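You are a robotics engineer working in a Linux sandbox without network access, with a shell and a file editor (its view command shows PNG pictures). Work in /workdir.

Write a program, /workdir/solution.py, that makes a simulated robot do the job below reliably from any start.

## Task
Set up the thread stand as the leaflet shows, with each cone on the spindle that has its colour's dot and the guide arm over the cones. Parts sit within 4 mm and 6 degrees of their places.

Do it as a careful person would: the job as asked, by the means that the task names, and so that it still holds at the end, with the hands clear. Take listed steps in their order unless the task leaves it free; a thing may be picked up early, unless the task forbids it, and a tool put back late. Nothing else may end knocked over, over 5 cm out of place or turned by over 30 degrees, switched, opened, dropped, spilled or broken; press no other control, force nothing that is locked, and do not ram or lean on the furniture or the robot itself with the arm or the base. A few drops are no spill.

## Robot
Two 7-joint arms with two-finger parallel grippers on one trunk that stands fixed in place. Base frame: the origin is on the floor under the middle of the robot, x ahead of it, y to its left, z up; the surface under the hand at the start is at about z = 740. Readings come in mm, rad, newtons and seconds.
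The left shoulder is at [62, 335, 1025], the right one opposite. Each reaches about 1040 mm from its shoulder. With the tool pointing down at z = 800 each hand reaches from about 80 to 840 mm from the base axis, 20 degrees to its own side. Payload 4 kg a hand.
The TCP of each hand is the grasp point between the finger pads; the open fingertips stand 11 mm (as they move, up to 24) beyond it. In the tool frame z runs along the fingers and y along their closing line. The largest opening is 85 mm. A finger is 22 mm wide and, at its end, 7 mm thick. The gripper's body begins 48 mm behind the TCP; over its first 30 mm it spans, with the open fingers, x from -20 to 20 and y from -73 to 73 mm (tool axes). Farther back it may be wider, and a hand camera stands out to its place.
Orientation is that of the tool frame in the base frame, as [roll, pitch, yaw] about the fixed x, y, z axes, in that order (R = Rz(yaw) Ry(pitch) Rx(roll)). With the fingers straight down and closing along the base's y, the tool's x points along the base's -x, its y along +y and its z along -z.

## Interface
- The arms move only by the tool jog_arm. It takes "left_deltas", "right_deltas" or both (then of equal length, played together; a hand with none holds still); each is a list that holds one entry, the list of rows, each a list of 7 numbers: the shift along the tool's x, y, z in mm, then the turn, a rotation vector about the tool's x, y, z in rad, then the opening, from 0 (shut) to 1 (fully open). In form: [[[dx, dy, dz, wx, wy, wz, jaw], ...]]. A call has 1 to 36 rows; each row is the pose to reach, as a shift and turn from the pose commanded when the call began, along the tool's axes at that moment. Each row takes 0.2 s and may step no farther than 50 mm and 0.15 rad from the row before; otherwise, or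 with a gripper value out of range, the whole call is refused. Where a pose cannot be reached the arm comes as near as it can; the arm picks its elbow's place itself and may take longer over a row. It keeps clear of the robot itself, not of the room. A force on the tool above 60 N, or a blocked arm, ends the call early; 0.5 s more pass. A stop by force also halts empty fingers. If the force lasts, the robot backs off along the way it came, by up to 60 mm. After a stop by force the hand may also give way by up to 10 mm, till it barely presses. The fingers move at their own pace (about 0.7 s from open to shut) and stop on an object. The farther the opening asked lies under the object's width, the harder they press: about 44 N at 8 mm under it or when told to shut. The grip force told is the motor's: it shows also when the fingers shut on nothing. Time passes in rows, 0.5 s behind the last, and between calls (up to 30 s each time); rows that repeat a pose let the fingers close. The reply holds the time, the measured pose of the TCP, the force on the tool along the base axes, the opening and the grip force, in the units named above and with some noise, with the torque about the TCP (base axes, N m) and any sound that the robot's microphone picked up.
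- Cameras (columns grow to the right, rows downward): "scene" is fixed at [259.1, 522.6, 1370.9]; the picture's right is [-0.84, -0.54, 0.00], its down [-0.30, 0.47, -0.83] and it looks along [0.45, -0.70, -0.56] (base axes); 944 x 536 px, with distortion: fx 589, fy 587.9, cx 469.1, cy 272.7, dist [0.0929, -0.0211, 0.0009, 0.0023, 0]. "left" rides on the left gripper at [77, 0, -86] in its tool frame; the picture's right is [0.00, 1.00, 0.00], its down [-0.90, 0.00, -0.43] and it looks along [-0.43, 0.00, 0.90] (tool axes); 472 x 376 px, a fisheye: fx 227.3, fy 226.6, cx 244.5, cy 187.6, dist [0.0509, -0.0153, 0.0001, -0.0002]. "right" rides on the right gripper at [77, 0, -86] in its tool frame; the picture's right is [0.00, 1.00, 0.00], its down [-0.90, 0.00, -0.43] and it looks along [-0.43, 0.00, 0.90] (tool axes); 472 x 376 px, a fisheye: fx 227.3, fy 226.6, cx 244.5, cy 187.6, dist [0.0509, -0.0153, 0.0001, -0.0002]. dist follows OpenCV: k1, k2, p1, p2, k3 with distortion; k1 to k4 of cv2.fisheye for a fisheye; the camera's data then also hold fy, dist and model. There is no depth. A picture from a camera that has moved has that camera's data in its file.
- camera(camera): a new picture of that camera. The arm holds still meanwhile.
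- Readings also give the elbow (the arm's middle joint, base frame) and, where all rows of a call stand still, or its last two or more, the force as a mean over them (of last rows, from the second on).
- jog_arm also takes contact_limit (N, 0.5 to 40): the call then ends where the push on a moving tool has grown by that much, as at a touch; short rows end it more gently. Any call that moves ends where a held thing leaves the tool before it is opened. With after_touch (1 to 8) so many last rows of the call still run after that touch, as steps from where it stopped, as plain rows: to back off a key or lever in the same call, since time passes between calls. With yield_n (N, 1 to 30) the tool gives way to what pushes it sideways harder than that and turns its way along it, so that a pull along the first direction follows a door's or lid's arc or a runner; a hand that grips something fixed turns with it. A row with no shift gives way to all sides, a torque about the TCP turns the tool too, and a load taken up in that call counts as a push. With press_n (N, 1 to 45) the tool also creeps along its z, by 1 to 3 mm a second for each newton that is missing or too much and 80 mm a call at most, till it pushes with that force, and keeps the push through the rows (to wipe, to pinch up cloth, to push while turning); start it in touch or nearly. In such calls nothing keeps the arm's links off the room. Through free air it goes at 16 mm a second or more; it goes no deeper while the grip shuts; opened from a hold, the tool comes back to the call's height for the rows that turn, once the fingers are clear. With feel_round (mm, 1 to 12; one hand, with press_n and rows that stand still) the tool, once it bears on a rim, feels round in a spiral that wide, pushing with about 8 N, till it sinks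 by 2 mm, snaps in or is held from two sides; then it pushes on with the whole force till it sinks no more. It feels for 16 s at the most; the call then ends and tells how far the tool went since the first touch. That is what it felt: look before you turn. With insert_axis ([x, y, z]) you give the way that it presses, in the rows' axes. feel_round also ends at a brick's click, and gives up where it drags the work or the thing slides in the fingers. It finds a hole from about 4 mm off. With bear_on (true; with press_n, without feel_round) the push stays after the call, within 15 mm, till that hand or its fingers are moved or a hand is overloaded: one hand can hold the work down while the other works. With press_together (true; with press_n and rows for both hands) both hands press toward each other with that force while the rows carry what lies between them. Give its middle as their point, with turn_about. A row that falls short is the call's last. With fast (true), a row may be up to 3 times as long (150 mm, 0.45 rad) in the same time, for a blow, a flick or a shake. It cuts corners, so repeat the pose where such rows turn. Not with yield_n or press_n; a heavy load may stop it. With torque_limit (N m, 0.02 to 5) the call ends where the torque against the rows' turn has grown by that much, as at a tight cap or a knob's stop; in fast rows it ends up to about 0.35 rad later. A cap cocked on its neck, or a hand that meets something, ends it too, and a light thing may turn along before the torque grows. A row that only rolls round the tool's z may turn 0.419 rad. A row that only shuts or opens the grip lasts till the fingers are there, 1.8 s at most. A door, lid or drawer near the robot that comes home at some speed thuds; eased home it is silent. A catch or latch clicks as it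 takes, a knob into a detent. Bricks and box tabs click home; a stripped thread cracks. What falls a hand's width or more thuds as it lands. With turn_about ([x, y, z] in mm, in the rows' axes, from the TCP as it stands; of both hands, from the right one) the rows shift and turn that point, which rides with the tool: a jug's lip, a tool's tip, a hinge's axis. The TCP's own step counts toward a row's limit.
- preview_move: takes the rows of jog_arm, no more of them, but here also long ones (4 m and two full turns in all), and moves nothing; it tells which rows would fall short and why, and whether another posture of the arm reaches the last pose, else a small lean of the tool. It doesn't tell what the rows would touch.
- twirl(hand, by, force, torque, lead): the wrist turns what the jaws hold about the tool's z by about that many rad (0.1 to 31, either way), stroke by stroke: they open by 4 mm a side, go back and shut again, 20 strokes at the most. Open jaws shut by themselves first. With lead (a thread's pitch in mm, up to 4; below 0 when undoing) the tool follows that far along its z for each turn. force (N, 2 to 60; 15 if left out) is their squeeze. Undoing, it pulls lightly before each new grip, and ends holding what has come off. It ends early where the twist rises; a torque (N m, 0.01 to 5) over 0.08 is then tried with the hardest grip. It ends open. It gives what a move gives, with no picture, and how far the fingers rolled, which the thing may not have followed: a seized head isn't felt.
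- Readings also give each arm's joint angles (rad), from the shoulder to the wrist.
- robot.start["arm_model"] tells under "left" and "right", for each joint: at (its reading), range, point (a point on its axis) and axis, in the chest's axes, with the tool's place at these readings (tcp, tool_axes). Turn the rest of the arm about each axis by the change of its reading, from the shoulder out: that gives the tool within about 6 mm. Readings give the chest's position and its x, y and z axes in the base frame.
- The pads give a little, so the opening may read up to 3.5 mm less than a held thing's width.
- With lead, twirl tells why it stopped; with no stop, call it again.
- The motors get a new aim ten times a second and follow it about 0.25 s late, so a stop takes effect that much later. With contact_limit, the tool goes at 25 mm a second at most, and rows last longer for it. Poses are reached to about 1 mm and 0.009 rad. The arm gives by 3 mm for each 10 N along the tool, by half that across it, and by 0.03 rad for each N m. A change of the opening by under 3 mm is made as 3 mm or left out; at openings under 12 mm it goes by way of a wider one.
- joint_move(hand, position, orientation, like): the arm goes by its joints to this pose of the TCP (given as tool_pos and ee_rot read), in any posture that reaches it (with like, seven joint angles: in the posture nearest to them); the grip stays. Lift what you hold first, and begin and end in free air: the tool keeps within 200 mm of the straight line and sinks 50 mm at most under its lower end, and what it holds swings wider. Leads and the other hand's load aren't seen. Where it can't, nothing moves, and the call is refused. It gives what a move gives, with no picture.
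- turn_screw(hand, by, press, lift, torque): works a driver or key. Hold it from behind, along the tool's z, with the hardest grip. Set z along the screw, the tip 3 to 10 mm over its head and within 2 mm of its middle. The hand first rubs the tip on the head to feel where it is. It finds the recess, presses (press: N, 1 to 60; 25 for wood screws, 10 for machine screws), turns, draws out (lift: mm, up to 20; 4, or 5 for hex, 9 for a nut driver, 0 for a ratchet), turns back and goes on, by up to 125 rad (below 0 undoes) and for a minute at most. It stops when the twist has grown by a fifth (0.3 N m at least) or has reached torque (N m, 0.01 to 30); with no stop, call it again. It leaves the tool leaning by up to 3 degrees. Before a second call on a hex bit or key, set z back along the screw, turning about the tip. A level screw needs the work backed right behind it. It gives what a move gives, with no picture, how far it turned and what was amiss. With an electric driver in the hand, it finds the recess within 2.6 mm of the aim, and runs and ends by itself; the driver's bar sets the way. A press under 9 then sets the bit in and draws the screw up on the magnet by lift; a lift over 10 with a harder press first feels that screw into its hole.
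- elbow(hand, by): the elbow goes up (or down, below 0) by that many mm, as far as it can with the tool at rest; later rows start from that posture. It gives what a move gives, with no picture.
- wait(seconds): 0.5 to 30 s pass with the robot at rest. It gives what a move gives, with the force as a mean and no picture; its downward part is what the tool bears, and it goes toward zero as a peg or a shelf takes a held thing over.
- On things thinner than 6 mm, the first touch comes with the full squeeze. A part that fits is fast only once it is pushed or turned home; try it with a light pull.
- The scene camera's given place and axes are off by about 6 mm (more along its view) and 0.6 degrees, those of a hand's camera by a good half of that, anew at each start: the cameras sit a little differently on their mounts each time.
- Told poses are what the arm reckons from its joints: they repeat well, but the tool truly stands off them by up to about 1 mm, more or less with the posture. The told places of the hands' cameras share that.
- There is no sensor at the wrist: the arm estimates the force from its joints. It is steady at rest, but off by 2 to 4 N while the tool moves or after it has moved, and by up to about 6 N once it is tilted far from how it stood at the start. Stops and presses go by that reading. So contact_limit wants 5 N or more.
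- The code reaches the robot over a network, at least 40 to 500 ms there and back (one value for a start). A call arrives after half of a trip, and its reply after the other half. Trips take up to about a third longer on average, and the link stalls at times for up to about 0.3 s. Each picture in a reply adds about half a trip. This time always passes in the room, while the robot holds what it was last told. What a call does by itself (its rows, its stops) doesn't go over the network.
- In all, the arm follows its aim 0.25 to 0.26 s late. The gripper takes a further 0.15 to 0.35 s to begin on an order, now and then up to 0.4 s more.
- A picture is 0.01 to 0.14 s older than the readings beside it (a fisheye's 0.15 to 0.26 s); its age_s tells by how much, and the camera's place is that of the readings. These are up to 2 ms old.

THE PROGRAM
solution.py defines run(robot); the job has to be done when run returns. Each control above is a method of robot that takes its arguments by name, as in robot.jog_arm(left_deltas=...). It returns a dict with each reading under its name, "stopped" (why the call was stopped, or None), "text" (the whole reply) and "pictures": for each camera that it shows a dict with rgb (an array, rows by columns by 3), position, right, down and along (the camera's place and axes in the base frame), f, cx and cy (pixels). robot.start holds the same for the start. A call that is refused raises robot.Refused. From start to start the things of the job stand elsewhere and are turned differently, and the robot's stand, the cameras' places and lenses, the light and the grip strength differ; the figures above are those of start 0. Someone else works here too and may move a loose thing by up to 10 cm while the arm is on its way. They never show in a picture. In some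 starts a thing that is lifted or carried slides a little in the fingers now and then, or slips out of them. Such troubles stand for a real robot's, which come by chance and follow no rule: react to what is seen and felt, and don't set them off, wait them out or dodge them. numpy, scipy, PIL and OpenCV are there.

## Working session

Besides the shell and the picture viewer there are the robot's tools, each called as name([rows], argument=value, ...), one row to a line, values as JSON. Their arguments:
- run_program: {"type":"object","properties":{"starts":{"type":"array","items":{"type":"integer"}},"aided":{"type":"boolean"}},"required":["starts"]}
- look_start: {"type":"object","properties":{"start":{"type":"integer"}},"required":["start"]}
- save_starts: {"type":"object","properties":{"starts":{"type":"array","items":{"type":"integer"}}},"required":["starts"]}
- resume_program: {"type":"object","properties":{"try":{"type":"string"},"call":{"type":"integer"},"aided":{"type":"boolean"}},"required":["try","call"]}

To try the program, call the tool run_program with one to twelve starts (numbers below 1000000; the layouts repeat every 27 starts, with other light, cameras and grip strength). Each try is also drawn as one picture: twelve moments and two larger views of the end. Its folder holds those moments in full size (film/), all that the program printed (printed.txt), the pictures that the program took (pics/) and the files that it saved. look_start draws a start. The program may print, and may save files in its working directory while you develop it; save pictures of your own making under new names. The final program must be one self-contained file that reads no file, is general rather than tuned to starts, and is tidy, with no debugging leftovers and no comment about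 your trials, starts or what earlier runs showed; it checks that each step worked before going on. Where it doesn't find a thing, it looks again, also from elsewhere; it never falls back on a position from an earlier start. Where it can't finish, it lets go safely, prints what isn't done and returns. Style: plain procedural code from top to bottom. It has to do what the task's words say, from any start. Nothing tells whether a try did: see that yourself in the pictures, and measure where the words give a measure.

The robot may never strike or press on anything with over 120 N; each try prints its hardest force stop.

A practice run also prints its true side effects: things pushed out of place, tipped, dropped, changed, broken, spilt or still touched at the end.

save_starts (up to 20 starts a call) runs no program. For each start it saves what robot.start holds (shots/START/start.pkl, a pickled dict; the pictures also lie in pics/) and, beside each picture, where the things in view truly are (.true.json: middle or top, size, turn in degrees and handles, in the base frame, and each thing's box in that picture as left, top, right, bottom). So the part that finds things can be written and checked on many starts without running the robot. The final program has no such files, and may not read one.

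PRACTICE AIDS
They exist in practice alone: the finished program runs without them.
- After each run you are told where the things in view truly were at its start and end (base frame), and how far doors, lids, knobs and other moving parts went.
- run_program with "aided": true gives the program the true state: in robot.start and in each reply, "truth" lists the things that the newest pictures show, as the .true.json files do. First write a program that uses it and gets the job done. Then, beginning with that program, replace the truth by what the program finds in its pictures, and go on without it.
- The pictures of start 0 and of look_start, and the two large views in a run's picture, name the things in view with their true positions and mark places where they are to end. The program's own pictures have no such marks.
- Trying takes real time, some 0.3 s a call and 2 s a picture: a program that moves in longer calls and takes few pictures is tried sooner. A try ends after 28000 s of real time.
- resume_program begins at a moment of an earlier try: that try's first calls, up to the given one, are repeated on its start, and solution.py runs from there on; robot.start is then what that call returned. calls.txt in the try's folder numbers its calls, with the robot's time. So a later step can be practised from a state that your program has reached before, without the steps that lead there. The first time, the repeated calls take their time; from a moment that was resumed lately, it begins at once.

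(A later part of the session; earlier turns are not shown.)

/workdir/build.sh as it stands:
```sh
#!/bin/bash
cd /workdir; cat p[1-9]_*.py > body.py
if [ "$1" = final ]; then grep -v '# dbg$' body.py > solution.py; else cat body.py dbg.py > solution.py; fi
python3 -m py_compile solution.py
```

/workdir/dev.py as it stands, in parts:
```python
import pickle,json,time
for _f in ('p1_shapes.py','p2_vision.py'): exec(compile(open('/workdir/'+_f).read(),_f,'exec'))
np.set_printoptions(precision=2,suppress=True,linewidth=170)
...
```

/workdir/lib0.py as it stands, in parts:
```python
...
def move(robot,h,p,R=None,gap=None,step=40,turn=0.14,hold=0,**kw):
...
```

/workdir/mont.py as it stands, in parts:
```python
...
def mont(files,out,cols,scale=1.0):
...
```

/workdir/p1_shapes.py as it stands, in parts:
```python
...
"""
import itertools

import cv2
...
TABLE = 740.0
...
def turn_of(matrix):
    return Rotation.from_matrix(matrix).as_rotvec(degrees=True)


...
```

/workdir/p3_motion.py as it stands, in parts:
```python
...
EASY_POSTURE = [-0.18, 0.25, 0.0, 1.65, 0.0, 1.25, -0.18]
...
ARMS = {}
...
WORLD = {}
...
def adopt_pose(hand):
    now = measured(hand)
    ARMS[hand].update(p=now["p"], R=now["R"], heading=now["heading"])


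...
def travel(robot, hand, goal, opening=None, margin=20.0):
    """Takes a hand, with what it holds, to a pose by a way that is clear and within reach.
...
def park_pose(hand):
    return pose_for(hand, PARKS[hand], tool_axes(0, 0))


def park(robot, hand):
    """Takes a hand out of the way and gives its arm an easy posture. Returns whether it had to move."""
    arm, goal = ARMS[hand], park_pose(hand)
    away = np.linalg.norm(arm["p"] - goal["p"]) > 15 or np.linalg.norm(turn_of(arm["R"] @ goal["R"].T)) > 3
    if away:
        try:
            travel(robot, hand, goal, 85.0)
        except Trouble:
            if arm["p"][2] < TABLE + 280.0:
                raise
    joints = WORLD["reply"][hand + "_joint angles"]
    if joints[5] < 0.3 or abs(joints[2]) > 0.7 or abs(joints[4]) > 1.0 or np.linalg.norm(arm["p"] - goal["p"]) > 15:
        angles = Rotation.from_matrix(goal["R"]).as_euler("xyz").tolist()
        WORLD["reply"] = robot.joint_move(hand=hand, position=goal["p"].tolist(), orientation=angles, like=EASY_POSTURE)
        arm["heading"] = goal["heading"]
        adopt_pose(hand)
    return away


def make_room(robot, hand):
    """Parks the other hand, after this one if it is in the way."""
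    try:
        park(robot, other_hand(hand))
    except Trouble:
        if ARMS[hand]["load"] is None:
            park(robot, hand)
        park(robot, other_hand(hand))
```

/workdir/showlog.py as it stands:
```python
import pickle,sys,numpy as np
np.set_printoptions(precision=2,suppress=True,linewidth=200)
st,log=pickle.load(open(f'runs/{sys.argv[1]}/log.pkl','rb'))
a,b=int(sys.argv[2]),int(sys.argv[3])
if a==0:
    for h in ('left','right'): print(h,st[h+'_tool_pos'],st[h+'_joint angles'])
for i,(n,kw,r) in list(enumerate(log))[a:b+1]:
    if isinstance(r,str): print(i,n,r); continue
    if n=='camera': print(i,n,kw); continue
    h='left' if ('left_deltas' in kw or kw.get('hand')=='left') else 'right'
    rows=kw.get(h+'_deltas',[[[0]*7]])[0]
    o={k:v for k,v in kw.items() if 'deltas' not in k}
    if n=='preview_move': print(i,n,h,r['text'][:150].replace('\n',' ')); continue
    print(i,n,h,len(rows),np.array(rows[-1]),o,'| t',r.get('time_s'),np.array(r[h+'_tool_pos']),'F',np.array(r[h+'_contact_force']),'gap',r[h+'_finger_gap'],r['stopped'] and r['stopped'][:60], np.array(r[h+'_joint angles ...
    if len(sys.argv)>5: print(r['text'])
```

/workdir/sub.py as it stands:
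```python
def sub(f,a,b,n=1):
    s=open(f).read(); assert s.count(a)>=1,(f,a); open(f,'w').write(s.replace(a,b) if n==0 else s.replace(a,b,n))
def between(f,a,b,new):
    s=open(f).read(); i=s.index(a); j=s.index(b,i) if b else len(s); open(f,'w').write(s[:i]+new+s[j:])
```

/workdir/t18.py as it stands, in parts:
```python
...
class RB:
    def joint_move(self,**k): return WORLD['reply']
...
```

run_program(starts=[100,101,102,103,104,105,106,107,108,109,110,111])

```text
start 100: the program ran to its end; ended at 719 s after 335 calls; force stops 0; side effects: none; picture: runs/017_start100/film.png
truly, at the start (base frame, mm): stand base middle [742.0, -141.0, 784.0], turned 83.0 degrees; cone dish middle [517.0, 32.0, 745.0], turned -45.0 degrees; cone holder middle [618.0, 122.0, 761.0], turned -86.0 degrees; cone dish middle [769.0, 165.0, 745.0], turned 118.0 degrees; cone holder middle [787.0, 82.0, 761.0], turned -159.0 degrees; cone dish middle [533.0, 200.0, 745.0], turned 118.0 degrees; cone holder middle [695.0, 30.0, 761.0], turned -9.0 degrees; overlock cone middle [507.0, -236.0, 795.0], turned 133.0 degrees; overlock cone middle [582.0, -341.0, 795.0], turned -27.0 degrees; overlock cone middle [779.0, -418.0, 795.0], turned -144.0 degrees; square mast middle [611.0, -135.0, 746.0], turned 152.0 degrees; guide arm middle [727.0, -576.0, 753.0], turned -158.0 degrees; roll spindle middle [630.0, 300.0, 767.0], turned 90.0 degrees; roll spindle middle [710.0, 300.0, 767.0], turned 90.0 degrees; spindle block middle [710.0, 300.0, 749.0], turned -90.0 degrees; roll spindle middle [790.0, 300.0, 767.0], turned 90.0 degrees
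truly, at the end (base frame, mm): stand base middle [742.0, -141.0, 784.0], turned 83.0 degrees; cone dish middle [756.0, -142.0, 763.0], turned -39.0 degrees; cone dish middle [766.0, -58.0, 763.0], turned 122.0 degrees; cone dish middle [746.0, -226.0, 763.0], turned 120.0 degrees; overlock cone middle [746.0, -226.0, 817.0], turned 135.0 degrees; overlock cone middle [756.0, -141.0, 817.0], turned -32.0 degrees; overlock cone middle [766.0, -57.0, 817.0], turned -122.0 degrees; square mast middle [696.0, -135.0, 858.0], turned 83.0 degrees; guide arm middle [728.0, -139.0, 948.0], turned 83.0 degrees; guide bar middle [587.0, 500.0, 746.0], turned -90.0 degrees; roll spindle middle [630.0, 300.0, 767.0], turned 90.0 degrees; dispenser base middle [687.0, 500.0, 771.0], turned -90.0 degrees; roll spindle middle [710.0, 300.0, 767.0], turned 90.0 degrees; label roll middle [630.0, 705.0, 768.0], turned 10.0 degrees; spindle block middle [710.0, 300.0, 749.0], turned -90.0 degrees; label roll middle [710.0, 705.0, 768.0], turned -90.0 degrees
The stand is set up.

start 101: the program ran to its end; ended at 629 s after 325 calls; force stops 0; side effects: none; picture: runs/017_start101/film.png
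truly, at the start (base frame, mm): stand base middle [596.0, -9.0, 784.0], turned -90.0 degrees; cone dish middle [432.0, 237.0, 745.0], turned 161.0 degrees; cone holder middle [689.0, 357.0, 761.0], turned -143.0 degrees; cone dish middle [384.0, -28.0, 745.0], turned 158.0 degrees; cone holder middle [734.0, -1.0, 761.0], turned 176.0 degrees; cone dish middle [665.0, 253.0, 745.0], turned 5.0 degrees; cone holder middle [453.0, 340.0, 761.0], turned 47.0 degrees; overlock cone middle [511.0, -254.0, 795.0], turned 179.0 degrees; overlock cone middle [723.0, 90.0, 795.0], turned -87.0 degrees; overlock cone middle [611.0, -284.0, 795.0], turned 135.0 degrees; square mast middle [493.0, 80.0, 746.0], turned 142.0 degrees; guide arm middle [780.0, -271.0, 753.0], turned 147.0 degrees; roll spindle middle [530.0, 450.0, 767.0], turned 90.0 degrees; roll spindle middle [610.0, 450.0, 767.0], turned 90.0 degrees; spindle block middle [610.0, 450.0, 749.0], turned -90.0 degrees; roll spindle middle [690.0, 450.0, 767.0], turned 90.0 degrees
truly, at the end (base frame, mm): stand base middle [596.0, -9.0, 784.0], turned -90.0 degrees; cone dish middle [582.0, -94.0, 763.0], turned -171.0 degrees; cone dish middle [581.0, 75.0, 763.0], turned 162.0 degrees; cone dish middle [582.0, -9.0, 763.0], turned -8.0 degrees; overlock cone middle [582.0, 76.0, 817.0], turned -174.0 degrees; overlock cone middle [582.0, -9.0, 817.0], turned -86.0 degrees; overlock cone middle [582.0, -95.0, 817.0], turned 134.0 degrees; square mast middle [642.0, -9.0, 858.0], turned -90.0 degrees; guide arm middle [610.0, -9.0, 948.0], turned -90.0 degrees; roll spindle middle [530.0, 450.0, 767.0], turned 90.0 degrees; roll spindle middle [610.0, 450.0, 767.0], turned 90.0 degrees; spindle block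 middle [610.0, 450.0, 749.0], turned -90.0 degrees; guide bar middle [487.0, 650.0, 746.0], turned -90.0 degrees; roll spindle middle [690.0, 450.0, 767.0], turned 90.0 degrees; folded teal t-shirt middle [436.0, -714.0, 770.0], turned -89.0 degrees; dispenser base middle [587.0, 650.0, 771.0], turned -90.0 degrees
The stand is set up.

start 102: the program ran to its end; ended at 681 s after 343 calls; force stops 0; side effects: none; picture: runs/017_start102/film.png
truly, at the start (base frame, mm): stand base middle [631.0, -123.0, 784.0], turned -89.0 degrees; cone dish middle [401.0, -158.0, 745.0], turned -174.0 degrees; cone holder middle [726.0, 255.0, 761.0], turned -119.0 degrees; cone dish middle [430.0, -56.0, 745.0], turned -105.0 degrees; cone holder middle [599.0, 204.0, 761.0], turned -139.0 degrees; cone dish middle [562.0, 95.0, 745.0], turned 114.0 degrees; cone holder middle [451.0, 176.0, 761.0], turned 86.0 degrees; overlock cone middle [555.0, -383.0, 795.0], turned -21.0 degrees; overlock cone middle [487.0, -252.0, 795.0], turned 122.0 degrees; overlock cone middle [657.0, -325.0, 795.0], turned -101.0 degrees; square mast middle [526.0, -89.0, 746.0], turned 137.0 degrees; guide arm middle [819.0, -393.0, 753.0], turned -25.0 degrees; roll spindle middle [580.0, 350.0, 767.0], turned 90.0 degrees; roll spindle middle [660.0, 350.0, 767.0], turned 90.0 degrees; spindle block middle [660.0, 350.0, 749.0], turned -90.0 degrees; roll spindle middle [740.0, 350.0, 767.0], turned 90.0 degrees
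truly, at the end (base frame, mm): stand base middle [631.0, -123.0, 784.0], turned -89.0 degrees; cone dish middle [618.0, -124.0, 763.0], turned 180.0 degrees; cone dish middle [618.0, -209.0, 763.0], turned -111.0 degrees; cone dish middle [616.0, -38.0, 763.0], turned 120.0 degrees; overlock cone middle [617.0, -37.0, 817.0], turned -19.0 degrees; overlock cone middle [618.0, -123.0, 817.0], turned 121.0 degrees; overlock cone middle [618.0, -208.0, 817.0], turned -105.0 degrees; square mast middle [677.0, -122.0, 858.0], turned 91.0 degrees; guide arm middle [646.0, -123.0, 948.0], turned -89.0 degrees; roll spindle middle [580.0, 350.0, 767.0], turned 90.0 degrees; roll spindle middle [660.0, 350.0, 767.0], turned 90.0 degrees; spindle block middle [660.0, 350.0, 749.0], turned -90.0 degrees; roll spindle middle [740.0, 350.0, 767.0], turned 90.0 degrees; folded teal t-shirt middle [486.0, -814.0, 770.0], turned -89.0 degrees
A dish is no longer where it was.
Setback: something has been moved
   at 70 placed 0
   found [('dish', 520.0, 57.0, 740.0, 1.0, 0.97)] [] 82
The stand is set up.

start 103: the program ran to its end; ended at 597 s after 329 calls; force stops 0; side effects: none; picture: runs/017_start103/film.png
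truly, at the start (base frame, mm): stand base middle [626.0, 42.0, 784.0], turned -88.0 degrees; cone dish middle [752.0, 245.0, 745.0], turned -77.0 degrees; cone holder middle [642.0, 268.0, 761.0], turned 140.0 degrees; cone dish middle [425.0, 14.0, 745.0], turned 139.0 degrees; cone holder middle [458.0, 211.0, 761.0], turned -154.0 degrees; cone dish middle [764.0, 101.0, 745.0], turned 91.0 degrees; cone holder middle [679.0, 386.0, 761.0], turned 125.0 degrees; overlock cone middle [773.0, -244.0, 795.0], turned -131.0 degrees; overlock cone middle [765.0, -40.0, 795.0], turned -35.0 degrees; overlock cone middle [596.0, -222.0, 795.0], turned -20.0 degrees; square mast middle [535.0, 0.0, 746.0], turned 141.0 degrees; guide arm middle [583.0, -350.0, 753.0], turned -160.0 degrees; roll spindle middle [580.0, 450.0, 767.0], turned 90.0 degrees; roll spindle middle [660.0, 450.0, 767.0], turned 90.0 degrees; spindle block middle [660.0, 450.0, 749.0], turned -90.0 degrees; roll spindle middle [740.0, 450.0, 767.0], turned 90.0 degrees
truly, at the end (base frame, mm): stand base middle [626.0, 42.0, 784.0], turned -88.0 degrees; cone dish middle [612.0, 42.0, 763.0], turned -79.0 degrees; cone dish middle [610.0, 127.0, 763.0], turned 138.0 degrees; cone dish middle [614.0, -43.0, 763.0], turned 85.0 degrees; cone holder middle [614.0, -43.0, 783.0], turned 119.0 degrees; overlock cone middle [610.0, 128.0, 817.0], turned -134.0 degrees; overlock cone middle [612.0, 42.0, 817.0], turned -26.0 degrees; overlock cone middle [614.0, -42.0, 817.0], turned -22.0 degrees; square mast middle [672.0, 43.0, 858.0], turned 91.0 degrees; guide arm middle [640.0, 42.0, 948.0], turned -89.0 degrees; roll spindle middle [580.0, 450.0, 767.0], turned 90.0 degrees; roll spindle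 middle [660.0, 450.0, 767.0], turned 90.0 degrees; spindle block middle [660.0, 450.0, 749.0], turned -90.0 degrees; guide bar middle [537.0, 650.0, 746.0], turned -90.0 degrees; folded teal t-shirt middle [486.0, -714.0, 770.0], turned -89.0 degrees; folded teal t-shirt middle [492.0, -708.0, 750.0], turned -91.0 degrees
A dish is no longer where it was.
Setback: something has been moved
   at 68 placed 0
   found [('dish', 711.0, 335.0, 740.0, 1.0, 0.98)] [] 78
The stand is set up.

start 104: the program ran to its end; ended at 747 s after 322 calls; force stops 0; side effects: none; picture: runs/017_start104/film.png
truly, at the start (base frame, mm): stand base middle [639.0, 35.0, 784.0], turned -5.0 degrees; cone dish middle [404.0, 275.0, 745.0], turned 23.0 degrees; cone holder middle [740.0, 202.0, 761.0], turned 13.0 degrees; cone dish middle [618.0, 204.0, 745.0], turned -110.0 degrees; cone holder middle [494.0, 340.0, 761.0], turned 59.0 degrees; cone dish middle [626.0, 299.0, 745.0], turned 30.0 degrees; cone holder middle [680.0, 380.0, 761.0], turned -19.0 degrees; overlock cone middle [353.0, -30.0, 795.0], turned -155.0 degrees; overlock cone middle [497.0, 227.0, 795.0], turned -37.0 degrees; overlock cone middle [471.0, -303.0, 795.0], turned -108.0 degrees; square mast middle [477.0, 73.0, 746.0], turned 138.0 degrees; guide arm middle [636.0, -192.0, 753.0], turned 167.0 degrees; roll spindle middle [530.0, 500.0, 767.0], turned 90.0 degrees; roll spindle middle [610.0, 500.0, 767.0], turned 90.0 degrees; spindle block middle [610.0, 500.0, 749.0], turned -90.0 degrees; roll spindle middle [690.0, 500.0, 767.0], turned 90.0 degrees
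truly, at the end (base frame, mm): stand base middle [639.0, 35.0, 784.0], turned -5.0 degrees; cone dish middle [723.0, 14.0, 763.0], turned 60.0 degrees; cone dish middle [638.0, 21.0, 763.0], turned -95.0 degrees; cone dish middle [554.0, 28.0, 763.0], turned -3.0 degrees; overlock cone middle [554.0, 27.0, 817.0], turned -155.0 degrees; overlock cone middle [638.0, 20.0, 817.0], turned -43.0 degrees; overlock cone middle [724.0, 14.0, 817.0], turned -129.0 degrees; square mast middle [643.0, 81.0, 858.0], turned -95.0 degrees; guide arm middle [640.0, 49.0, 948.0], turned -5.0 degrees; roll spindle middle [530.0, 500.0, 767.0], turned 90.0 degrees; roll spindle middle [610.0, 500.0, 767.0], turned 90.0 degrees; spindle block middle [610.0, 500.0, 749.0], turned -90.0 degrees; folded teal t-shirt middle [436.0, -664.0, 770.0], turned -89.0 degrees; folded teal t-shirt middle [441.0, -659.0, 750.0], turned -91.0 degrees; roll spindle middle [690.0, 500.0, 767.0], turned 90.0 degrees; dispenser base middle [588.0, 700.0, 771.0], turned -90.0 degrees
   felt mast 0.1 270
The stand is set up.

start 105: the program ran to its end; ended at 882 s after 376 calls; force stops 0; side effects: none; picture: runs/017_start105/film.png
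truly, at the start (base frame, mm): stand base middle [603.0, -49.0, 784.0], turned 93.0 degrees; cone dish middle [416.0, -36.0, 745.0], turned -91.0 degrees; cone holder middle [721.0, -166.0, 761.0], turned -31.0 degrees; cone dish middle [384.0, -158.0, 745.0], turned -106.0 degrees; cone holder middle [794.0, 251.0, 761.0], turned 34.0 degrees; cone dish middle [616.0, 274.0, 745.0], turned 176.0 degrees; cone holder middle [599.0, 200.0, 761.0], turned -160.0 degrees; overlock cone middle [434.0, -446.0, 795.0], turned -79.0 degrees; overlock cone middle [580.0, -303.0, 795.0], turned -7.0 degrees; overlock cone middle [469.0, -355.0, 795.0], turned 46.0 degrees; square mast middle [492.0, -150.0, 746.0], turned 140.0 degrees; guide arm middle [754.0, -400.0, 753.0], turned 112.0 degrees; roll spindle middle [530.0, 350.0, 767.0], turned 90.0 degrees; roll spindle middle [610.0, 350.0, 767.0], turned 90.0 degrees; spindle block middle [610.0, 350.0, 749.0], turned -90.0 degrees
truly, at the end (base frame, mm): stand base middle [603.0, -49.0, 784.0], turned 93.0 degrees; cone dish middle [621.0, -133.0, 763.0], turned -91.0 degrees; cone dish middle [612.0, 37.0, 763.0], turned -103.0 degrees; cone dish middle [617.0, -48.0, 763.0], turned -172.0 degrees; overlock cone middle [621.0, -134.0, 817.0], turned -80.0 degrees; overlock cone middle [616.0, -47.0, 817.0], turned -3.0 degrees; overlock cone middle [612.0, 37.0, 817.0], turned 52.0 degrees; square mast middle [557.0, -51.0, 858.0], turned 93.0 degrees; guide arm middle [588.0, -50.0, 948.0], turned 93.0 degrees; roll spindle middle [530.0, 350.0, 767.0], turned 90.0 degrees; guide bar middle [487.0, 550.0, 746.0], turned -90.0 degrees; roll spindle middle [610.0, 350.0, 767.0], turned 90.0 degrees; dispenser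 base middle [587.0, 550.0, 771.0], turned -90.0 degrees; spindle block middle [610.0, 350.0, 749.0], turned -90.0 degrees; roll spindle middle [690.0, 350.0, 767.0], turned 90.0 degrees; label roll middle [530.0, 755.0, 768.0], turned 10.0 degrees
A dish is no longer where it was.
Setback: something has been moved
   at 69 placed 0
   found [('dish', 296.0, -110.0, 740.0, 1.0, 0.97)] [] 81
Setback: stopped in row 5 (right hand): the held thing left the tool; the commanded pose is now the measured one
   at 227 placed 6
   found [('cone', 579.0, -302.0, 740.0, 1.0, 0.82)] [] 237
The stand is set up.

start 106: the program ran to its end; ended at 618 s after 319 calls; force stops 0; side effects: none; picture: runs/017_start106/film.png
truly, at the start (base frame, mm): stand base middle [599.0, -50.0, 784.0], turned -90.0 degrees; cone dish middle [661.0, 184.0, 745.0], turned 32.0 degrees; cone holder middle [547.0, 279.0, 761.0], turned 126.0 degrees; cone dish middle [541.0, 197.0, 745.0], turned -35.0 degrees; cone holder middle [718.0, 5.0, 761.0], turned 131.0 degrees; cone dish middle [624.0, 290.0, 745.0], turned 172.0 degrees; cone holder middle [723.0, 337.0, 761.0], turned 173.0 degrees; overlock cone middle [541.0, -392.0, 795.0], turned -130.0 degrees; overlock cone middle [477.0, -257.0, 795.0], turned -36.0 degrees; overlock cone middle [717.0, -144.0, 795.0], turned 20.0 degrees; square mast middle [442.0, -45.0, 746.0], turned 156.0 degrees; guide arm middle [826.0, -304.0, 753.0], turned 105.0 degrees; roll spindle middle [530.0, 400.0, 767.0], turned 90.0 degrees; roll spindle middle [610.0, 400.0, 767.0], turned 90.0 degrees; spindle block middle [610.0, 400.0, 749.0], turned -90.0 degrees; roll spindle middle [690.0, 400.0, 767.0], turned 90.0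 degrees
truly, at the end (base frame, mm): stand base middle [599.0, -50.0, 784.0], turned -90.0 degrees; cone dish middle [585.0, -50.0, 763.0], turned 23.0 degrees; cone dish middle [585.0, 35.0, 763.0], turned -32.0 degrees; cone dish middle [585.0, -135.0, 763.0], turned 141.0 degrees; overlock cone middle [586.0, 35.0, 817.0], turned -122.0 degrees; overlock cone middle [586.0, -49.0, 817.0], turned -36.0 degrees; overlock cone middle [585.0, -135.0, 817.0], turned 17.0 degrees; square mast middle [645.0, -50.0, 858.0], turned 90.0 degrees; guide arm middle [614.0, -50.0, 948.0], turned -90.0 degrees; roll spindle middle [530.0, 400.0, 767.0], turned 90.0 degrees; roll spindle middle [610.0, 400.0, 767.0], turned 90.0 degrees; guide bar middle [487.0, 600.0, 746.0], turned -90.0 degrees; spindle block middle [610.0, 400.0, 749.0], turned -90.0 degrees; dispenser base middle [587.0, 600.0, 771.0], turned -90.0 degrees; roll spindle middle [690.0, 400.0, 767.0], turned 90.0 degrees; folded teal t-shirt middle [436.0, -764.0, 770.0], turned -89.0 degrees
The stand is set up.

start 107: the program ran to its end; ended at 752 s after 343 calls; force stops 0; side effects: none; picture: runs/017_start107/film.png
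truly, at the start (base frame, mm): stand base middle [585.0, -154.0, 784.0], turned -87.0 degrees; cone dish middle [397.0, 92.0, 745.0], turned 158.0 degrees; cone holder middle [395.0, -65.0, 761.0], turned -61.0 degrees; cone dish middle [555.0, 172.0, 745.0], turned 129.0 degrees; cone holder middle [625.0, 64.0, 761.0], turned -56.0 degrees; cone dish middle [717.0, -162.0, 745.0], turned -20.0 degrees; cone holder middle [629.0, 244.0, 761.0], turned 177.0 degrees; overlock cone middle [439.0, -459.0, 795.0], turned 165.0 degrees; overlock cone middle [532.0, -391.0, 795.0], turned 81.0 degrees; overlock cone middle [379.0, -220.0, 795.0], turned 25.0 degrees; square mast middle [480.0, -126.0, 746.0], turned 146.0 degrees; guide arm middle [735.0, -441.0, 753.0], turned -149.0 degrees; roll spindle middle [530.0, 300.0, 767.0], turned 90.0 degrees; roll spindle middle [610.0, 300.0, 767.0], turned 90.0 degrees; spindle block middle [610.0, 300.0, 749.0], turned -90.0 degrees; thread stand leaflet middle [883.0, -25.0, 873.0], turned -91.0 degrees
truly, at the end (base frame, mm): stand base middle [585.0, -154.0, 784.0], turned -87.0 degrees; cone dish middle [566.0, -69.0, 763.0], turned 155.0 degrees; cone dish middle [575.0, -239.0, 763.0], turned 139.0 degrees; cone dish middle [571.0, -155.0, 763.0], turned -37.0 degrees; overlock cone middle [567.0, -70.0, 817.0], turned 164.0 degrees; overlock cone middle [571.0, -154.0, 817.0], turned 80.0 degrees; overlock cone middle [575.0, -239.0, 817.0], turned 30.0 degrees; square mast middle [631.0, -151.0, 858.0], turned -87.0 degrees; guide arm middle [599.0, -153.0, 948.0], turned -87.0 degrees; guide bar middle [487.0, 500.0, 746.0], turned -90.0 degrees; roll spindle middle [530.0, 300.0, 767.0], turned 90.0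 degrees; dispenser base middle [588.0, 500.0, 771.0], turned -90.0 degrees; roll spindle middle [610.0, 300.0, 767.0], turned 90.0 degrees; spindle block middle [610.0, 300.0, 749.0], turned -90.0 degrees
A holder is no longer where it was.
Setback: something has been moved
   at 173 placed 5
   found [('holder', 700.0, 31.0, 740.0, 1.0, 0.85)] [] 185
REFUSED joint_move it found no way there; nothing moved
Setback: it found no way there; nothing moved
   at 333 placed 11
The stand is set up.

start 108: the program ran to its end; ended at 724 s after 326 calls; force stops 0; side effects: none; picture: runs/017_start108/film.png
truly, at the start (base frame, mm): stand base middle [676.0, -179.0, 784.0], turned -88.0 degrees; cone dish middle [660.0, 23.0, 745.0], turned 147.0 degrees; cone holder middle [565.0, -26.0, 761.0], turned -32.0 degrees; cone dish middle [598.0, 138.0, 745.0], turned -12.0 degrees; cone holder middle [760.0, 8.0, 761.0], turned 138.0 degrees; cone dish middle [730.0, 214.0, 745.0], turned -88.0 degrees; cone holder middle [766.0, 142.0, 761.0], turned -95.0 degrees; overlock cone middle [509.0, -348.0, 795.0], turned 178.0 degrees; overlock cone middle [505.0, -260.0, 795.0], turned -95.0 degrees; overlock cone middle [680.0, -564.0, 795.0], turned -141.0 degrees; square mast middle [572.0, -169.0, 746.0], turned 142.0 degrees; guide arm middle [872.0, -359.0, 753.0], turned -163.0 degrees; roll spindle middle [630.0, 300.0, 767.0], turned 90.0 degrees; roll spindle middle [710.0, 300.0, 767.0], turned 90.0 degrees
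truly, at the end (base frame, mm): stand base middle [676.0, -179.0, 784.0], turned -88.0 degrees; cone dish middle [662.0, -179.0, 763.0], turned 148.0 degrees; cone dish middle [660.0, -94.0, 763.0], turned -11.0 degrees; cone dish middle [665.0, -264.0, 763.0], turned -89.0 degrees; overlock cone middle [660.0, -94.0, 817.0], turned -172.0 degrees; overlock cone middle [664.0, -179.0, 817.0], turned -90.0 degrees; overlock cone middle [665.0, -265.0, 817.0], turned -135.0 degrees; square mast middle [722.0, -177.0, 858.0], turned 92.0 degrees; guide arm middle [691.0, -178.0, 948.0], turned -88.0 degrees; guide bar middle [587.0, 500.0, 746.0], turned -90.0 degrees; roll spindle middle [630.0, 300.0, 767.0], turned 90.0 degrees; dispenser base middle [688.0, 500.0, 771.0], turned -90.0 degrees; roll spindle middle [710.0, 300.0, 767.0], turned 90.0 degrees; spindle block middle [710.0, 300.0, 749.0], turned -90.0 degrees
The stand is set up.

start 109: the program ran to its end; ended at 706 s after 372 calls; force stops 0; side effects: none; picture: runs/017_start109/film.png
truly, at the start (base frame, mm): stand base middle [583.0, -4.0, 784.0], turned -85.0 degrees; cone dish middle [405.0, 97.0, 745.0], turned -25.0 degrees; cone holder middle [636.0, 365.0, 761.0], turned 21.0 degrees; cone dish middle [603.0, 184.0, 745.0], turned -18.0 degrees; cone holder middle [712.0, 252.0, 761.0], turned 87.0 degrees; cone dish middle [505.0, 250.0, 745.0], turned 169.0 degrees; cone holder middle [593.0, 303.0, 761.0], turned -131.0 degrees; overlock cone middle [433.0, -159.0, 795.0], turned -85.0 degrees; overlock cone middle [429.0, -45.0, 795.0], turned 2.0 degrees; overlock cone middle [631.0, -325.0, 795.0], turned -86.0 degrees; square mast middle [481.0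, -10.0, 746.0], turned 142.0 degrees; guide arm middle [704.0, -198.0, 753.0], turned 1.0 degrees; roll spindle middle [530.0, 450.0, 767.0], turned 90.0 degrees; roll spindle middle [610.0, 450.0, 767.0], turned 90.0 degrees; spindle block middle [610.0, 450.0, 749.0], turned -90.0 degrees; roll spindle middle [690.0, 450.0, 767.0], turned 90.0 degrees
truly, at the end (base frame, mm): stand base middle [583.0, -4.0, 784.0], turned -85.0 degrees; cone dish middle [576.0, -90.0, 763.0], turned 10.0 degrees; cone dish middle [569.0, -6.0, 763.0], turned -49.0 degrees; cone dish middle [562.0, 79.0, 763.0], turned -176.0 degrees; overlock cone middle [562.0, 79.0, 817.0], turned -83.0 degrees; overlock cone middle [570.0, -5.0, 817.0], turned -3.0 degrees; overlock cone middle [576.0, -90.0, 817.0], turned -91.0 degrees; square mast middle [629.0, 0.0, 858.0], turned 95.0 degrees; guide arm middle [597.0, -3.0, 948.0], turned -85.0 degrees; roll spindle middle [530.0, 450.0, 767.0], turned 90.0 degrees; roll spindle middle [610.0, 450.0, 767.0], turned 90.0 degrees; spindle block middle [610.0, 450.0, 749.0], turned -90.0 degrees; roll spindle middle [690.0, 450.0, 767.0], turned 90.0 degrees; folded teal t-shirt middle [436.0, -714.0, 770.0], turned -89.0 degrees; folded teal t-shirt middle [441.0, -709.0, 750.0], turned -91.0 degrees
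A dish is no longer where it was.
Setback: something has been moved
   at 68 placed 0
   found [('dish', 440.0, 186.0, 740.0, 1.0, 0.98)] [] 80
  [94] ['heard: thud']
Setback: stopped in row 8 (right hand): the held thing left the tool; the commanded pose is now the measured one
   at 95 placed 0
   found [('dish', 604.0, 182.0, 740.0, 1.0, 0.95)] [] 107
   felt mast 29.7 314
   touched at 29.7 315
The stand is set up.

start 110: the program ran to its end; ended at 728 s after 348 calls; force stops 0; side effects: none; picture: runs/017_start110/film.png
truly, at the start (base frame, mm): stand base middle [697.0, 115.0, 784.0], turned 91.0 degrees; cone dish middle [558.0, 258.0, 745.0], turned 10.0 degrees; cone holder middle [502.0, 429.0, 761.0], turned -95.0 degrees; cone dish middle [614.0, 390.0, 745.0], turned -129.0 degrees; cone holder middle [400.0, 136.0, 761.0], turned -53.0 degrees; cone dish middle [807.0, 407.0, 745.0], turned 97.0 degrees; cone holder middle [659.0, 302.0, 761.0], turned -142.0 degrees; overlock cone middle [700.0, -117.0, 795.0], turned 126.0 degrees; overlock cone middle [610.0, -367.0, 795.0], turned -62.0 degrees; overlock cone middle [418.0, 44.0, 795.0], turned -118.0 degrees; square mast middle [512.0, 22.0, 746.0], turned 123.0 degrees; guide arm middle [805.0, -256.0, 753.0], turned -87.0 degrees; roll spindle middle [580.0, 500.0, 767.0], turned 90.0 degrees; roll spindle middle [660.0, 500.0, 767.0], turned 90.0 degrees; spindle block middle [660.0, 500.0, 749.0], turned -90.0 degrees; roll spindle middle [740.0, 500.0, 767.0], turned 90.0 degrees
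truly, at the end (base frame, mm): stand base middle [697.0, 115.0, 784.0], turned 91.0 degrees; cone dish middle [710.0, 200.0, 763.0], turned 37.0 degrees; cone dish middle [711.0, 116.0, 763.0], turned -138.0 degrees; cone dish middle [712.0, 31.0, 763.0], turned 107.0 degrees; overlock cone middle [712.0, 30.0, 817.0], turned 129.0 degrees; overlock cone middle [711.0, 115.0, 817.0], turned -65.0 degrees; overlock cone middle [710.0, 201.0, 817.0], turned -126.0 degrees; square mast middle [651.0, 115.0, 858.0], turned -89.0 degrees; guide arm middle [683.0, 115.0, 948.0], turned 90.0 degrees; folded teal t-shirt middle [486.0, -664.0, 770.0], turned -89.0 degrees; folded teal t-shirt middle [491.0, -659.0, 750.0], turned -91.0 degrees
A dish is no longer where it was.
Setback: something has been moved
   at 70 placed 0
   found [('dish', 679.0, 384.0, 740.0, 1.0, 0.94)] [] 80
The stand is set up.

start 111: the program ran to its end; ended at 606 s after 336 calls; force stops 0; side effects: none; picture: runs/017_start111/film.png
truly, at the start (base frame, mm): stand base middle [611.0, -1.0, 784.0], turned -95.0 degrees; cone dish middle [518.0, 201.0, 745.0], turned 175.0 degrees; cone holder middle [369.0, 189.0, 761.0], turned 90.0 degrees; cone dish middle [357.0, -74.0, 745.0], turned -174.0 degrees; cone holder middle [671.0, 174.0, 761.0], turned -25.0 degrees; cone dish middle [744.0, 97.0, 745.0], turned 180.0 degrees; cone holder middle [643.0, 287.0, 761.0], turned 51.0 degrees; overlock cone middle [337.0, -207.0, 795.0], turned 46.0 degrees; overlock cone middle [477.0, -271.0, 795.0], turned -2.0 degrees; overlock cone middle [432.0, -195.0, 795.0], turned 104.0 degrees; square mast middle [473.0, 8.0, 746.0], turned 139.0 degrees; guide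 arm middle [829.0, -232.0, 753.0], turned 179.0 degrees; roll spindle middle [530.0, 450.0, 767.0], turned 90.0 degrees; roll spindle middle [610.0, 450.0, 767.0], turned 90.0 degrees
truly, at the end (base frame, mm): stand base middle [611.0, -1.0, 784.0], turned -95.0 degrees; cone dish middle [590.0, -84.0, 763.0], turned -179.0 degrees; cone dish middle [605.0, 85.0, 763.0], turned 178.0 degrees; cone dish middle [597.0, 0.0, 763.0], turned -176.0 degrees; overlock cone middle [605.0, 85.0, 817.0], turned 46.0 degrees; overlock cone middle [598.0, 1.0, 817.0], turned -4.0 degrees; overlock cone middle [590.0, -85.0, 817.0], turned 105.0 degrees; square mast middle [657.0, -5.0, 858.0], turned -95.0 degrees; guide arm middle [625.0, -2.0, 948.0], turned -95.0 degrees; roll spindle middle [530.0, 450.0, 767.0], turned 90.0 degrees; roll spindle middle [610.0, 450.0, 767.0], turned 90.0 degrees; spindle block middle [610.0, 450.0, 749.0], turned -90.0 degrees; roll spindle middle [690.0, 450.0, 767.0], turned 90.0 degrees; folded teal t-shirt middle [436.0, -714.0, 770.0], turned -89.0 degrees; folded teal t-shirt middle [441.0, -709.0, 750.0], turned -91.0 degrees
A guide is no longer where it was.
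Setback: something has been moved
   at 284 placed 10
   found [('guide', 751.0, -274.0, 740.0, 1.0, 0.88)] [] 294
The stand is set up.
```

```bash
cd /workdir && ls runs | grep -E '^01[7-9]' | tr '\n' ' '; ls runs/017_start100 runs/017_start100/film; cat mont.py; mkdir -p old/r017 && cp p[1-9]_*.py old/r017/; python3 showlog.py 017_start107 322 343 j | cut -c1-260
```

```text
017_start100 017_start101 017_start102 017_start103 017_start104 017_start105 017_start106 017_start107 017_start108 017_start109 017_start110 017_start111 runs/017_start100:
calls.txt
detail.txt
film
film.png
log.pkl
pics
printed.txt
solution.py

runs/017_start100/film:
00_0s.png
01_28s.png
02_58s.png
03_83s.png
04_110s.png
05_165s.png
06_231s.png
07_293s.png
08_369s.png
09_465s.png
10_592s.png
11_719s.png
import cv2,numpy as np,sys
def mont(files,out,cols,scale=1.0):
    ims=[cv2.imread(f) if isinstance(f,str) else f for f in files]
    ims=[cv2.resize(i,None,fx=scale,fy=scale,interpolation=cv2.INTER_CUBIC if scale>1 else cv2.INTER_AREA) for i in ims]
    h=max(i.shape[0] for i in ims); w=max(i.shape[1] for i in ims)
    rows=(len(ims)+cols-1)//cols
    M=np.zeros((rows*h,cols*w,3),np.uint8)
    for k,i in enumerate(ims):
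        M[k//cols*h:k//cols*h+i.shape[0],k%cols*w:k%cols*w+i.shape[1]]=i
    cv2.imwrite(out,M)
if __name__=='__main__':
    mont(sys.argv[4:],sys.argv[1],int(sys.argv[2]),float(sys.argv[3]))
322 jog_arm left 24 [ 149.87 -116.68  198.89   -1.05   -0.      0.79    1.  ] {} | t 701.3 [699.3  63.9 971.7] F [ 0.3 -0.3  3.5] gap 85.2 None [-0.24  0.94 -0.6   1.18  2.61 -0.91 -1.54]
323 camera {'camera': 'left'}
324 camera {'camera': 'right'}
325 jog_arm right 4 [-1.19  0.71  2.8   0.01 -0.01  0.    0.09] {} | t 705.1 [ 626.9 -151.3  999.8] F [ 1.4  2.3 -0.6] gap 22.1 None [ 0.19  0.5  -0.27  1.42  0.31  0.92 -0.51]
326 jog_arm right 16 [-11.69  -0.1   31.76   0.     0.     0.     0.09] {'contact_limit': 7.0} | t 708.9 [ 627.2 -150.7  973.9] F [-0.5  1.   0.9] gap 22.1 stopped in row 14 (right hand): the force on the tool change [ 0.18  0.53 -0.28  1.48  0.35  0.84 -0.55]
327 jog_arm right 3 [0.   0.   0.   0.   0.   0.   0.45] {} | t 710.8 [ 625.9 -151.2  973.9] F [0.6 1.6 0.2] gap 38.9 None [ 0.18  0.52 -0.28  1.49  0.35  0.84 -0.55]
328 jog_arm right 6 [ 13.13   0.07 -35.77   0.     0.     0.     0.45] {} | t 712.9 [ 626.3 -152.1 1012. ] F [ 1.1 -0.5 -0.6] gap 38.4 None [ 0.18  0.49 -0.29  1.4   0.33  0.95 -0.52]
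329 camera {'camera': 'right'}
330 preview_move left every row is in reach
331 jog_arm left 28 [-207.96  178.47 -373.29    0.64   -0.77   -1.29    1.  ] {} | t 720.5 [ 449.6  449.6 1031.2] F [-0.3 -0.9  0.3] gap 85.2 None [-0.09  0.26  0.28  1.62  3.07 -1.28 -2.77]
332 joint_move REFUSED it found no way there; nothing moved
333 jog_arm right 5 [  6.2    0.03 -16.89   0.     0.     0.     0.45] {} | t 722.8 [ 626.  -151.5 1029.8] F [ 1.1  0.2 -0.2] gap 38.9 None [ 0.18  0.48 -0.29  1.36  0.31  1.   -0.5 ]
334 joint_move left 1 [0 0 0 0 0 0 0] {'hand': 'left', 'position': [450.0, 450.0, 1030.0], 'orientation': [3.141592653589793, 0.0, 0.0], 'like': [-0.18, 0.25, 0.0, 1.65, 0.0, 1.25, -0.18]} | t 734.5 [ 450.6  450.1 1029.6] F [0.3 0.8 0.5] gap 85.2 None [-0.52  
335 preview_move right every row is in reach
336 jog_arm right 14 [ 46.3   53.63 -25.5   -0.15  -0.17   0.57   1.  ] {} | t 738.6 [ 663.2 -203.7 1069.4] F [-1.1  1.5 -0.3] gap 85.2 None [ 0.21  0.69 -0.14  0.81  0.21  1.53 -0.86]
337 camera {'camera': 'right'}
338 preview_move right every row is in reach
339 jog_arm right 23 [-108.52  -92.47  -19.14    0.3    -0.     -1.72    1.  ] {} | t 745.1 [ 617.4  -67.  1069.6] F [0.  2.7 0. ] gap 85.2 None [ 0.16  0.74 -0.59  0.81  0.28  1.53  0.62]
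340 camera {'camera': 'right'}
341 preview_move right every row is in reach
342 jog_arm right 21 [-419.3   -16.76  -33.32   -0.1    -0.15    1.19    1.  ] {} | t 751.8 [ 447.5 -450.2 1028.4] F [0.7 3.  1.3] gap 85.2 None [-0.52  0.27 -0.27  1.61  0.07  1.27  0.23]
```

```bash
cd /workdir && grep -n -A22 '^mast' runs/017_start109/detail.txt | cut -c1-230; echo; grep -A12 '^mast' runs/017_start104/detail.txt | cut -c1-230
```

```text
107:mast [481.06 -10.29 745.77] right 2.7 91 -85 35 [-22.  -0. -87.] True 288
108-   locate mast [ 0.95 -0.32  0.  ] 0.9 212 290
109-   locate mast [ 0.35 -0.01 -0.03] 0.82 212 292
110-   gap 11.9 25.9 [ 0.23 -0.64  0.49] [-1.2, 0.0, -0.5]
111-   hold [-0.93  0.24  0.91] [ 0.15  1.25 -0.34] 0.99 173 11.9 296
112-   hold [ 0.68 -0.22  1.47] [-0.13 -0.56  0.22] 0.86 175 11.9 300
113-   stand [-0.18 -0.74 -0.21] -0.06 0.97 74
114-   lined 1.19 [-0.56  0.03 -0.08] [-0.01 -0.01 -0.17]
115-   hold [-0.02 -0.04 -0.12] [-0.01 -0.41  0.02] 0.91 175 11.9 311
116-   stand [-0.21 -0.24  0.02] -0.07 0.99 74
117-   together 3 [np.float64(0.72), np.float64(0.98)] [] [array([ 465.,   44., 1056.]), array([684., 192., 939.]), array([ 638., -145.,  971.])]
118-   hold [ 0.32 -0.02 -0.13] [ 0.31 -0.88  0.25] 0.72 439 11.9 311
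119-   stand [ 0.09  0.05 -0.03] 0.12 0.98 398
120-   lined 2.68 [ 0.    0.03 -0.21] [-0.11 -0.2   0.39]
121-  [313] stop: the force on the tool changed by as much
122-   lowered 30.85 [0.6, 2.1, -1.1]
123-   hold [-0.49 -0.94  0.04] [ 0.46 -1.51 -0.59] 0.94 175 11.9 316
124-   stand [-0.    0.11  0.05] 0.12 0.9 104
125-   lined 5.25 [ 0.25 -0.03  0.02] [-0.27  0.29 -0.08]
126-   hold [-0.09  0.58  0.15] [-0.29 -0.17  0.38] 0.98 175 11.9 325
127-   stand [0.1  0.04 0.03] -0.14 0.98 102
128-   together 3 [np.float64(0.86), np.float64(0.98)] [] [array([ 465.,   43., 1056.]), array([684., 192., 939.]), array([ 637., -141.,  977.])]
129-   hold [ 0.06 -0.06 -0.19] [ 0.45 -0.02  0.36] 0.86 436 11.9 325

mast [477.24  72.9  745.81] left 2.0 -92 85 35 [-22.  -0.  60.] True 245
   locate mast [ 0.37 -0.28 -0.31] 0.88 212 247
   locate mast [ 0.05  0.35 -0.16] 0.78 212 249
   gap 12.0 43.8 [0.65 0.41 0.26] [-0.8, 0.2, 0.1]
   hold [-1.29  0.1   0.4 ] [0.02 0.45 0.  ] 0.88 160 12.0 253
   hold [-0.52  0.7  -0.14] [-0.06  1.5  -0.01] 0.91 164 12.0 257
   stand [ 1.2  -0.11 -0.82] -0.08 0.96 113
   lined 1.47 [ 0.36  0.11 -0.29] [-0.07 -0.25  0.22]
   hold [-0.75 -0.26 -0.1 ] [ 0.05  0.73 -0.06] 0.97 161 12.0 266
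   stand [-0.06  0.15  0.1 ] -0.03 0.91 116
   together 3 [np.float64(0.84), np.float64(0.95)] [] [array([471.,  82., 974.]), array([741., -89., 940.]), array([654., 220., 935.])]
   hold [ 2.79  0.09 -0.08] [-0.47 -2.23 -0.43] 0.84 375 12.0 266
   stand [0.03 0.05 0.14] 0.1 0.95 476
```

```bash
cd /workdir && cat > ends.py <<'E'
# ends.py RUN : the last two hand pictures of every try in a run
import glob,sys,cv2,re
from mont import mont
ims=[]
for d in sorted(glob.glob(f'runs/{sys.argv[1]}_start*'),key=lambda d:int(d.split('start')[1])):
    fs=sorted(glob.glob(d+'/pics/*.png'),key=lambda f:int(f.split('/')[-1].split('_')[0]))[-2:]
    for f in fs:
        im=cv2.imread(f)[40:290,100:390]; cv2.putText(im,d.split('start')[1],(4,18),0,0.6,(255,255,255),2); ims.append(im)
mont(ims,'v/a.png',6,1.0)
E
python3 ends.py 017
```

```text
(no output)
```

View /workdir/v/a.png

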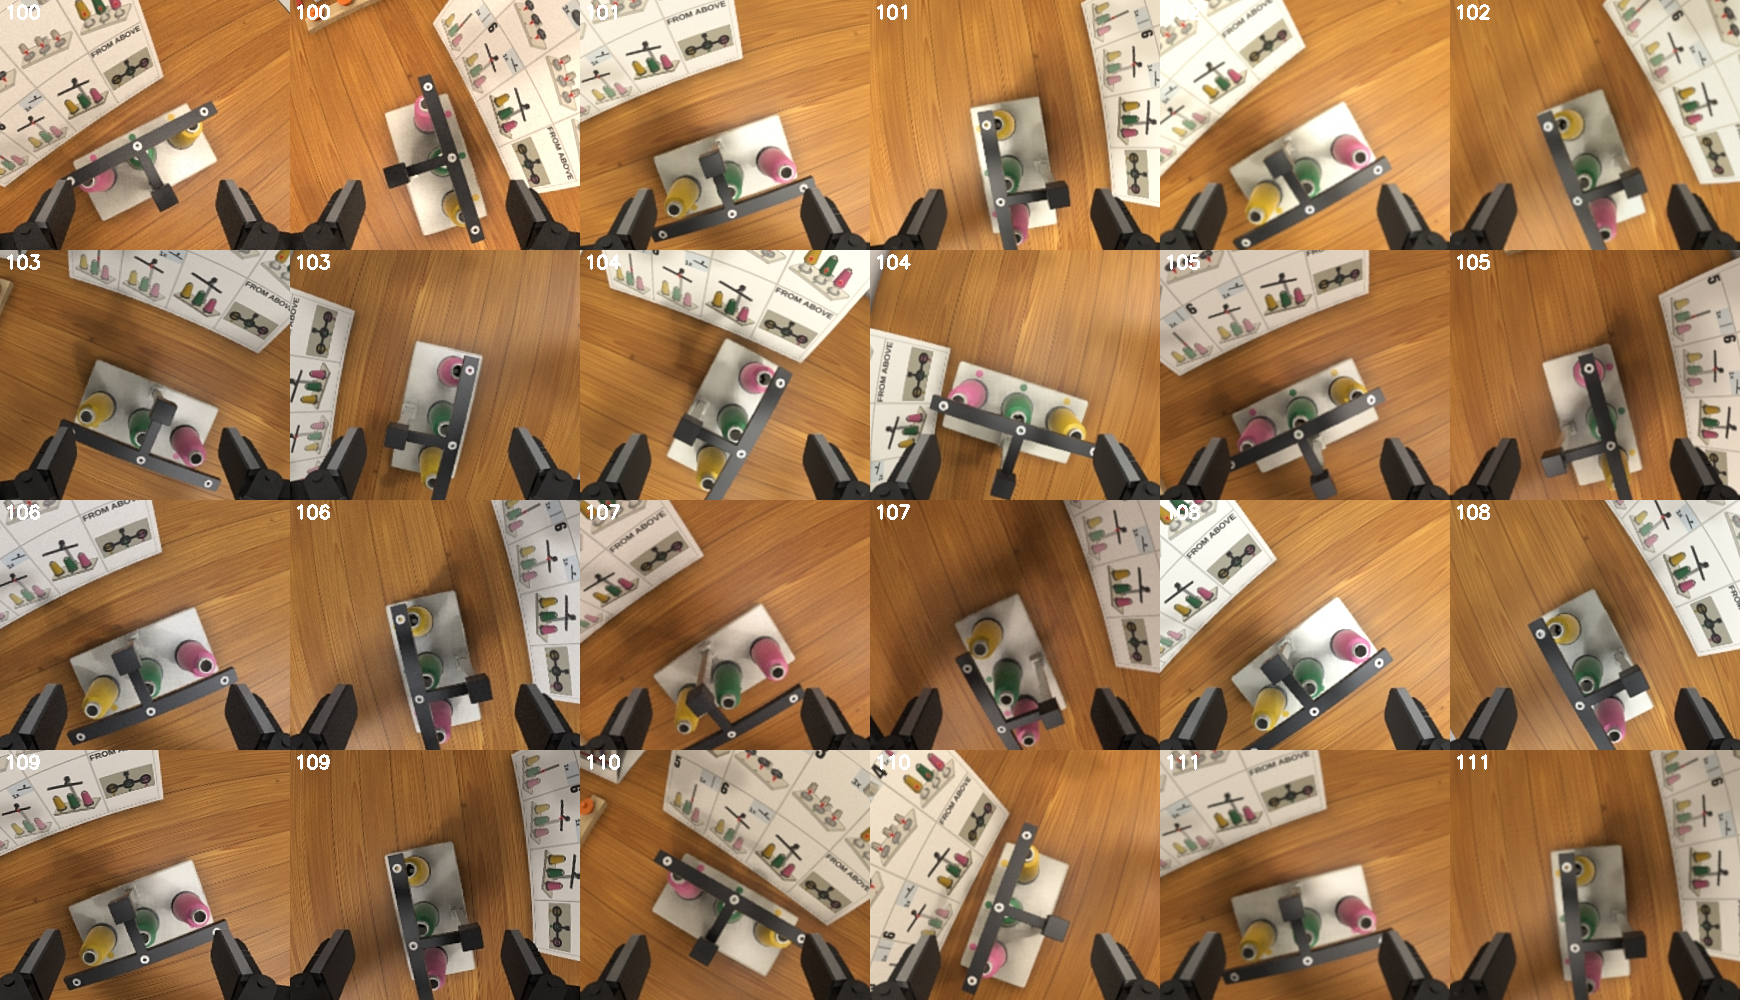

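```bash
cd /workdir && python3 - <<'E'
from sub import *
f='p3_motion.py'
between(f,'def park(robot, hand):','def make_room','''def ease_posture(robot, hand):
    """Takes an arm by its joints to its parking pose, with the elbow up and the wrist unwound."""
    goal = park_pose(hand)
    angles = Rotation.from_matrix(goal["R"]).as_euler("xyz").tolist()
    WORLD["reply"] = robot.joint_move(hand=hand, position=goal["p"].tolist(), orientation=angles, like=EASY_POSTURE)
    ARMS[hand]["heading"] = goal["heading"]
    adopt_pose(hand)


def park(robot, hand):
    """Takes a hand out of the way and gives its arm an easy posture. Returns whether it had to move."""
    arm, goal = ARMS[hand], park_pose(hand)
    away = np.linalg.norm(arm["p"] - goal["p"]) > 15 or np.linalg.norm(turn_of(arm["R"] @ goal["R"].T)) > 3
    if away:
        try:
            travel(robot, hand, goal, 85.0)
        except Trouble:
            if arm["p"][2] < TABLE + 280.0:
                raise
    joints = WORLD["reply"][hand + "_joint angles"]
    if np.linalg.norm(arm["p"] - goal["p"]) > 15:
        ease_posture(robot, hand)
    elif joints[5] < 0.3 or abs(joints[2]) > 0.7 or abs(joints[4]) > 1.0:
        with contextlib.suppress(robot.Refused):
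            ease_posture(robot, hand)
    return away


''')
sub('p1_shapes.py','import itertools\n','import contextlib\nimport itertools\n')
E
./build.sh final; grep -n -i -E "dbg|spy|pickle|open\(|truth|start [0-9]|trial|runs?/" solution.py; awk 'length>120' solution.py | wc -l; wc -l solution.py; md5sum solution.py; grep -h -c REFUSED runs/01[2-7]*/printed.txt | sort | uniq -c
```

```text
478:        trials = [dict(thing, was=thing.get("was", thing)) for thing in things]
479:        refine(trials, views, blockers, reaches)
480:        merit = np.mean([trial["fit"] for trial in trials])
482:            best, most = trials, merit
0
2172 solution.py
0aba26b4a51f60ac48541063bee4c4a5  solution.py
     44 0
      2 1
```

```bash
cd /workdir && sed -i 's/\btrials\b/copies/g; s/\btrial\b/copy/g' p2_vision.py && ./build.sh final && sed -n 472,487p solution.py && md5sum solution.py
```

```text
def best_fit(things, views, blockers):
    """Copies of some things that are fitted to the views, from farther off if the near fit is poor."""
    best, most = None, -1.0
    for reaches in ((3, 2, 1.5), (7, 4, 2.5, 1.5), (14, 9, 5, 3, 2, 1.5)):
        copies = [dict(thing, was=thing.get("was", thing)) for thing in things]
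        refine(copies, views, blockers, reaches)
        merit = np.mean([copy["fit"] for copy in copies])
        if merit > most + 0.02:
            best, most = copies, merit
        if most > 0.88:
            break
    return best


d7b9d3fe20fd85bb2ccdd399fffcfebf  solution.py
```

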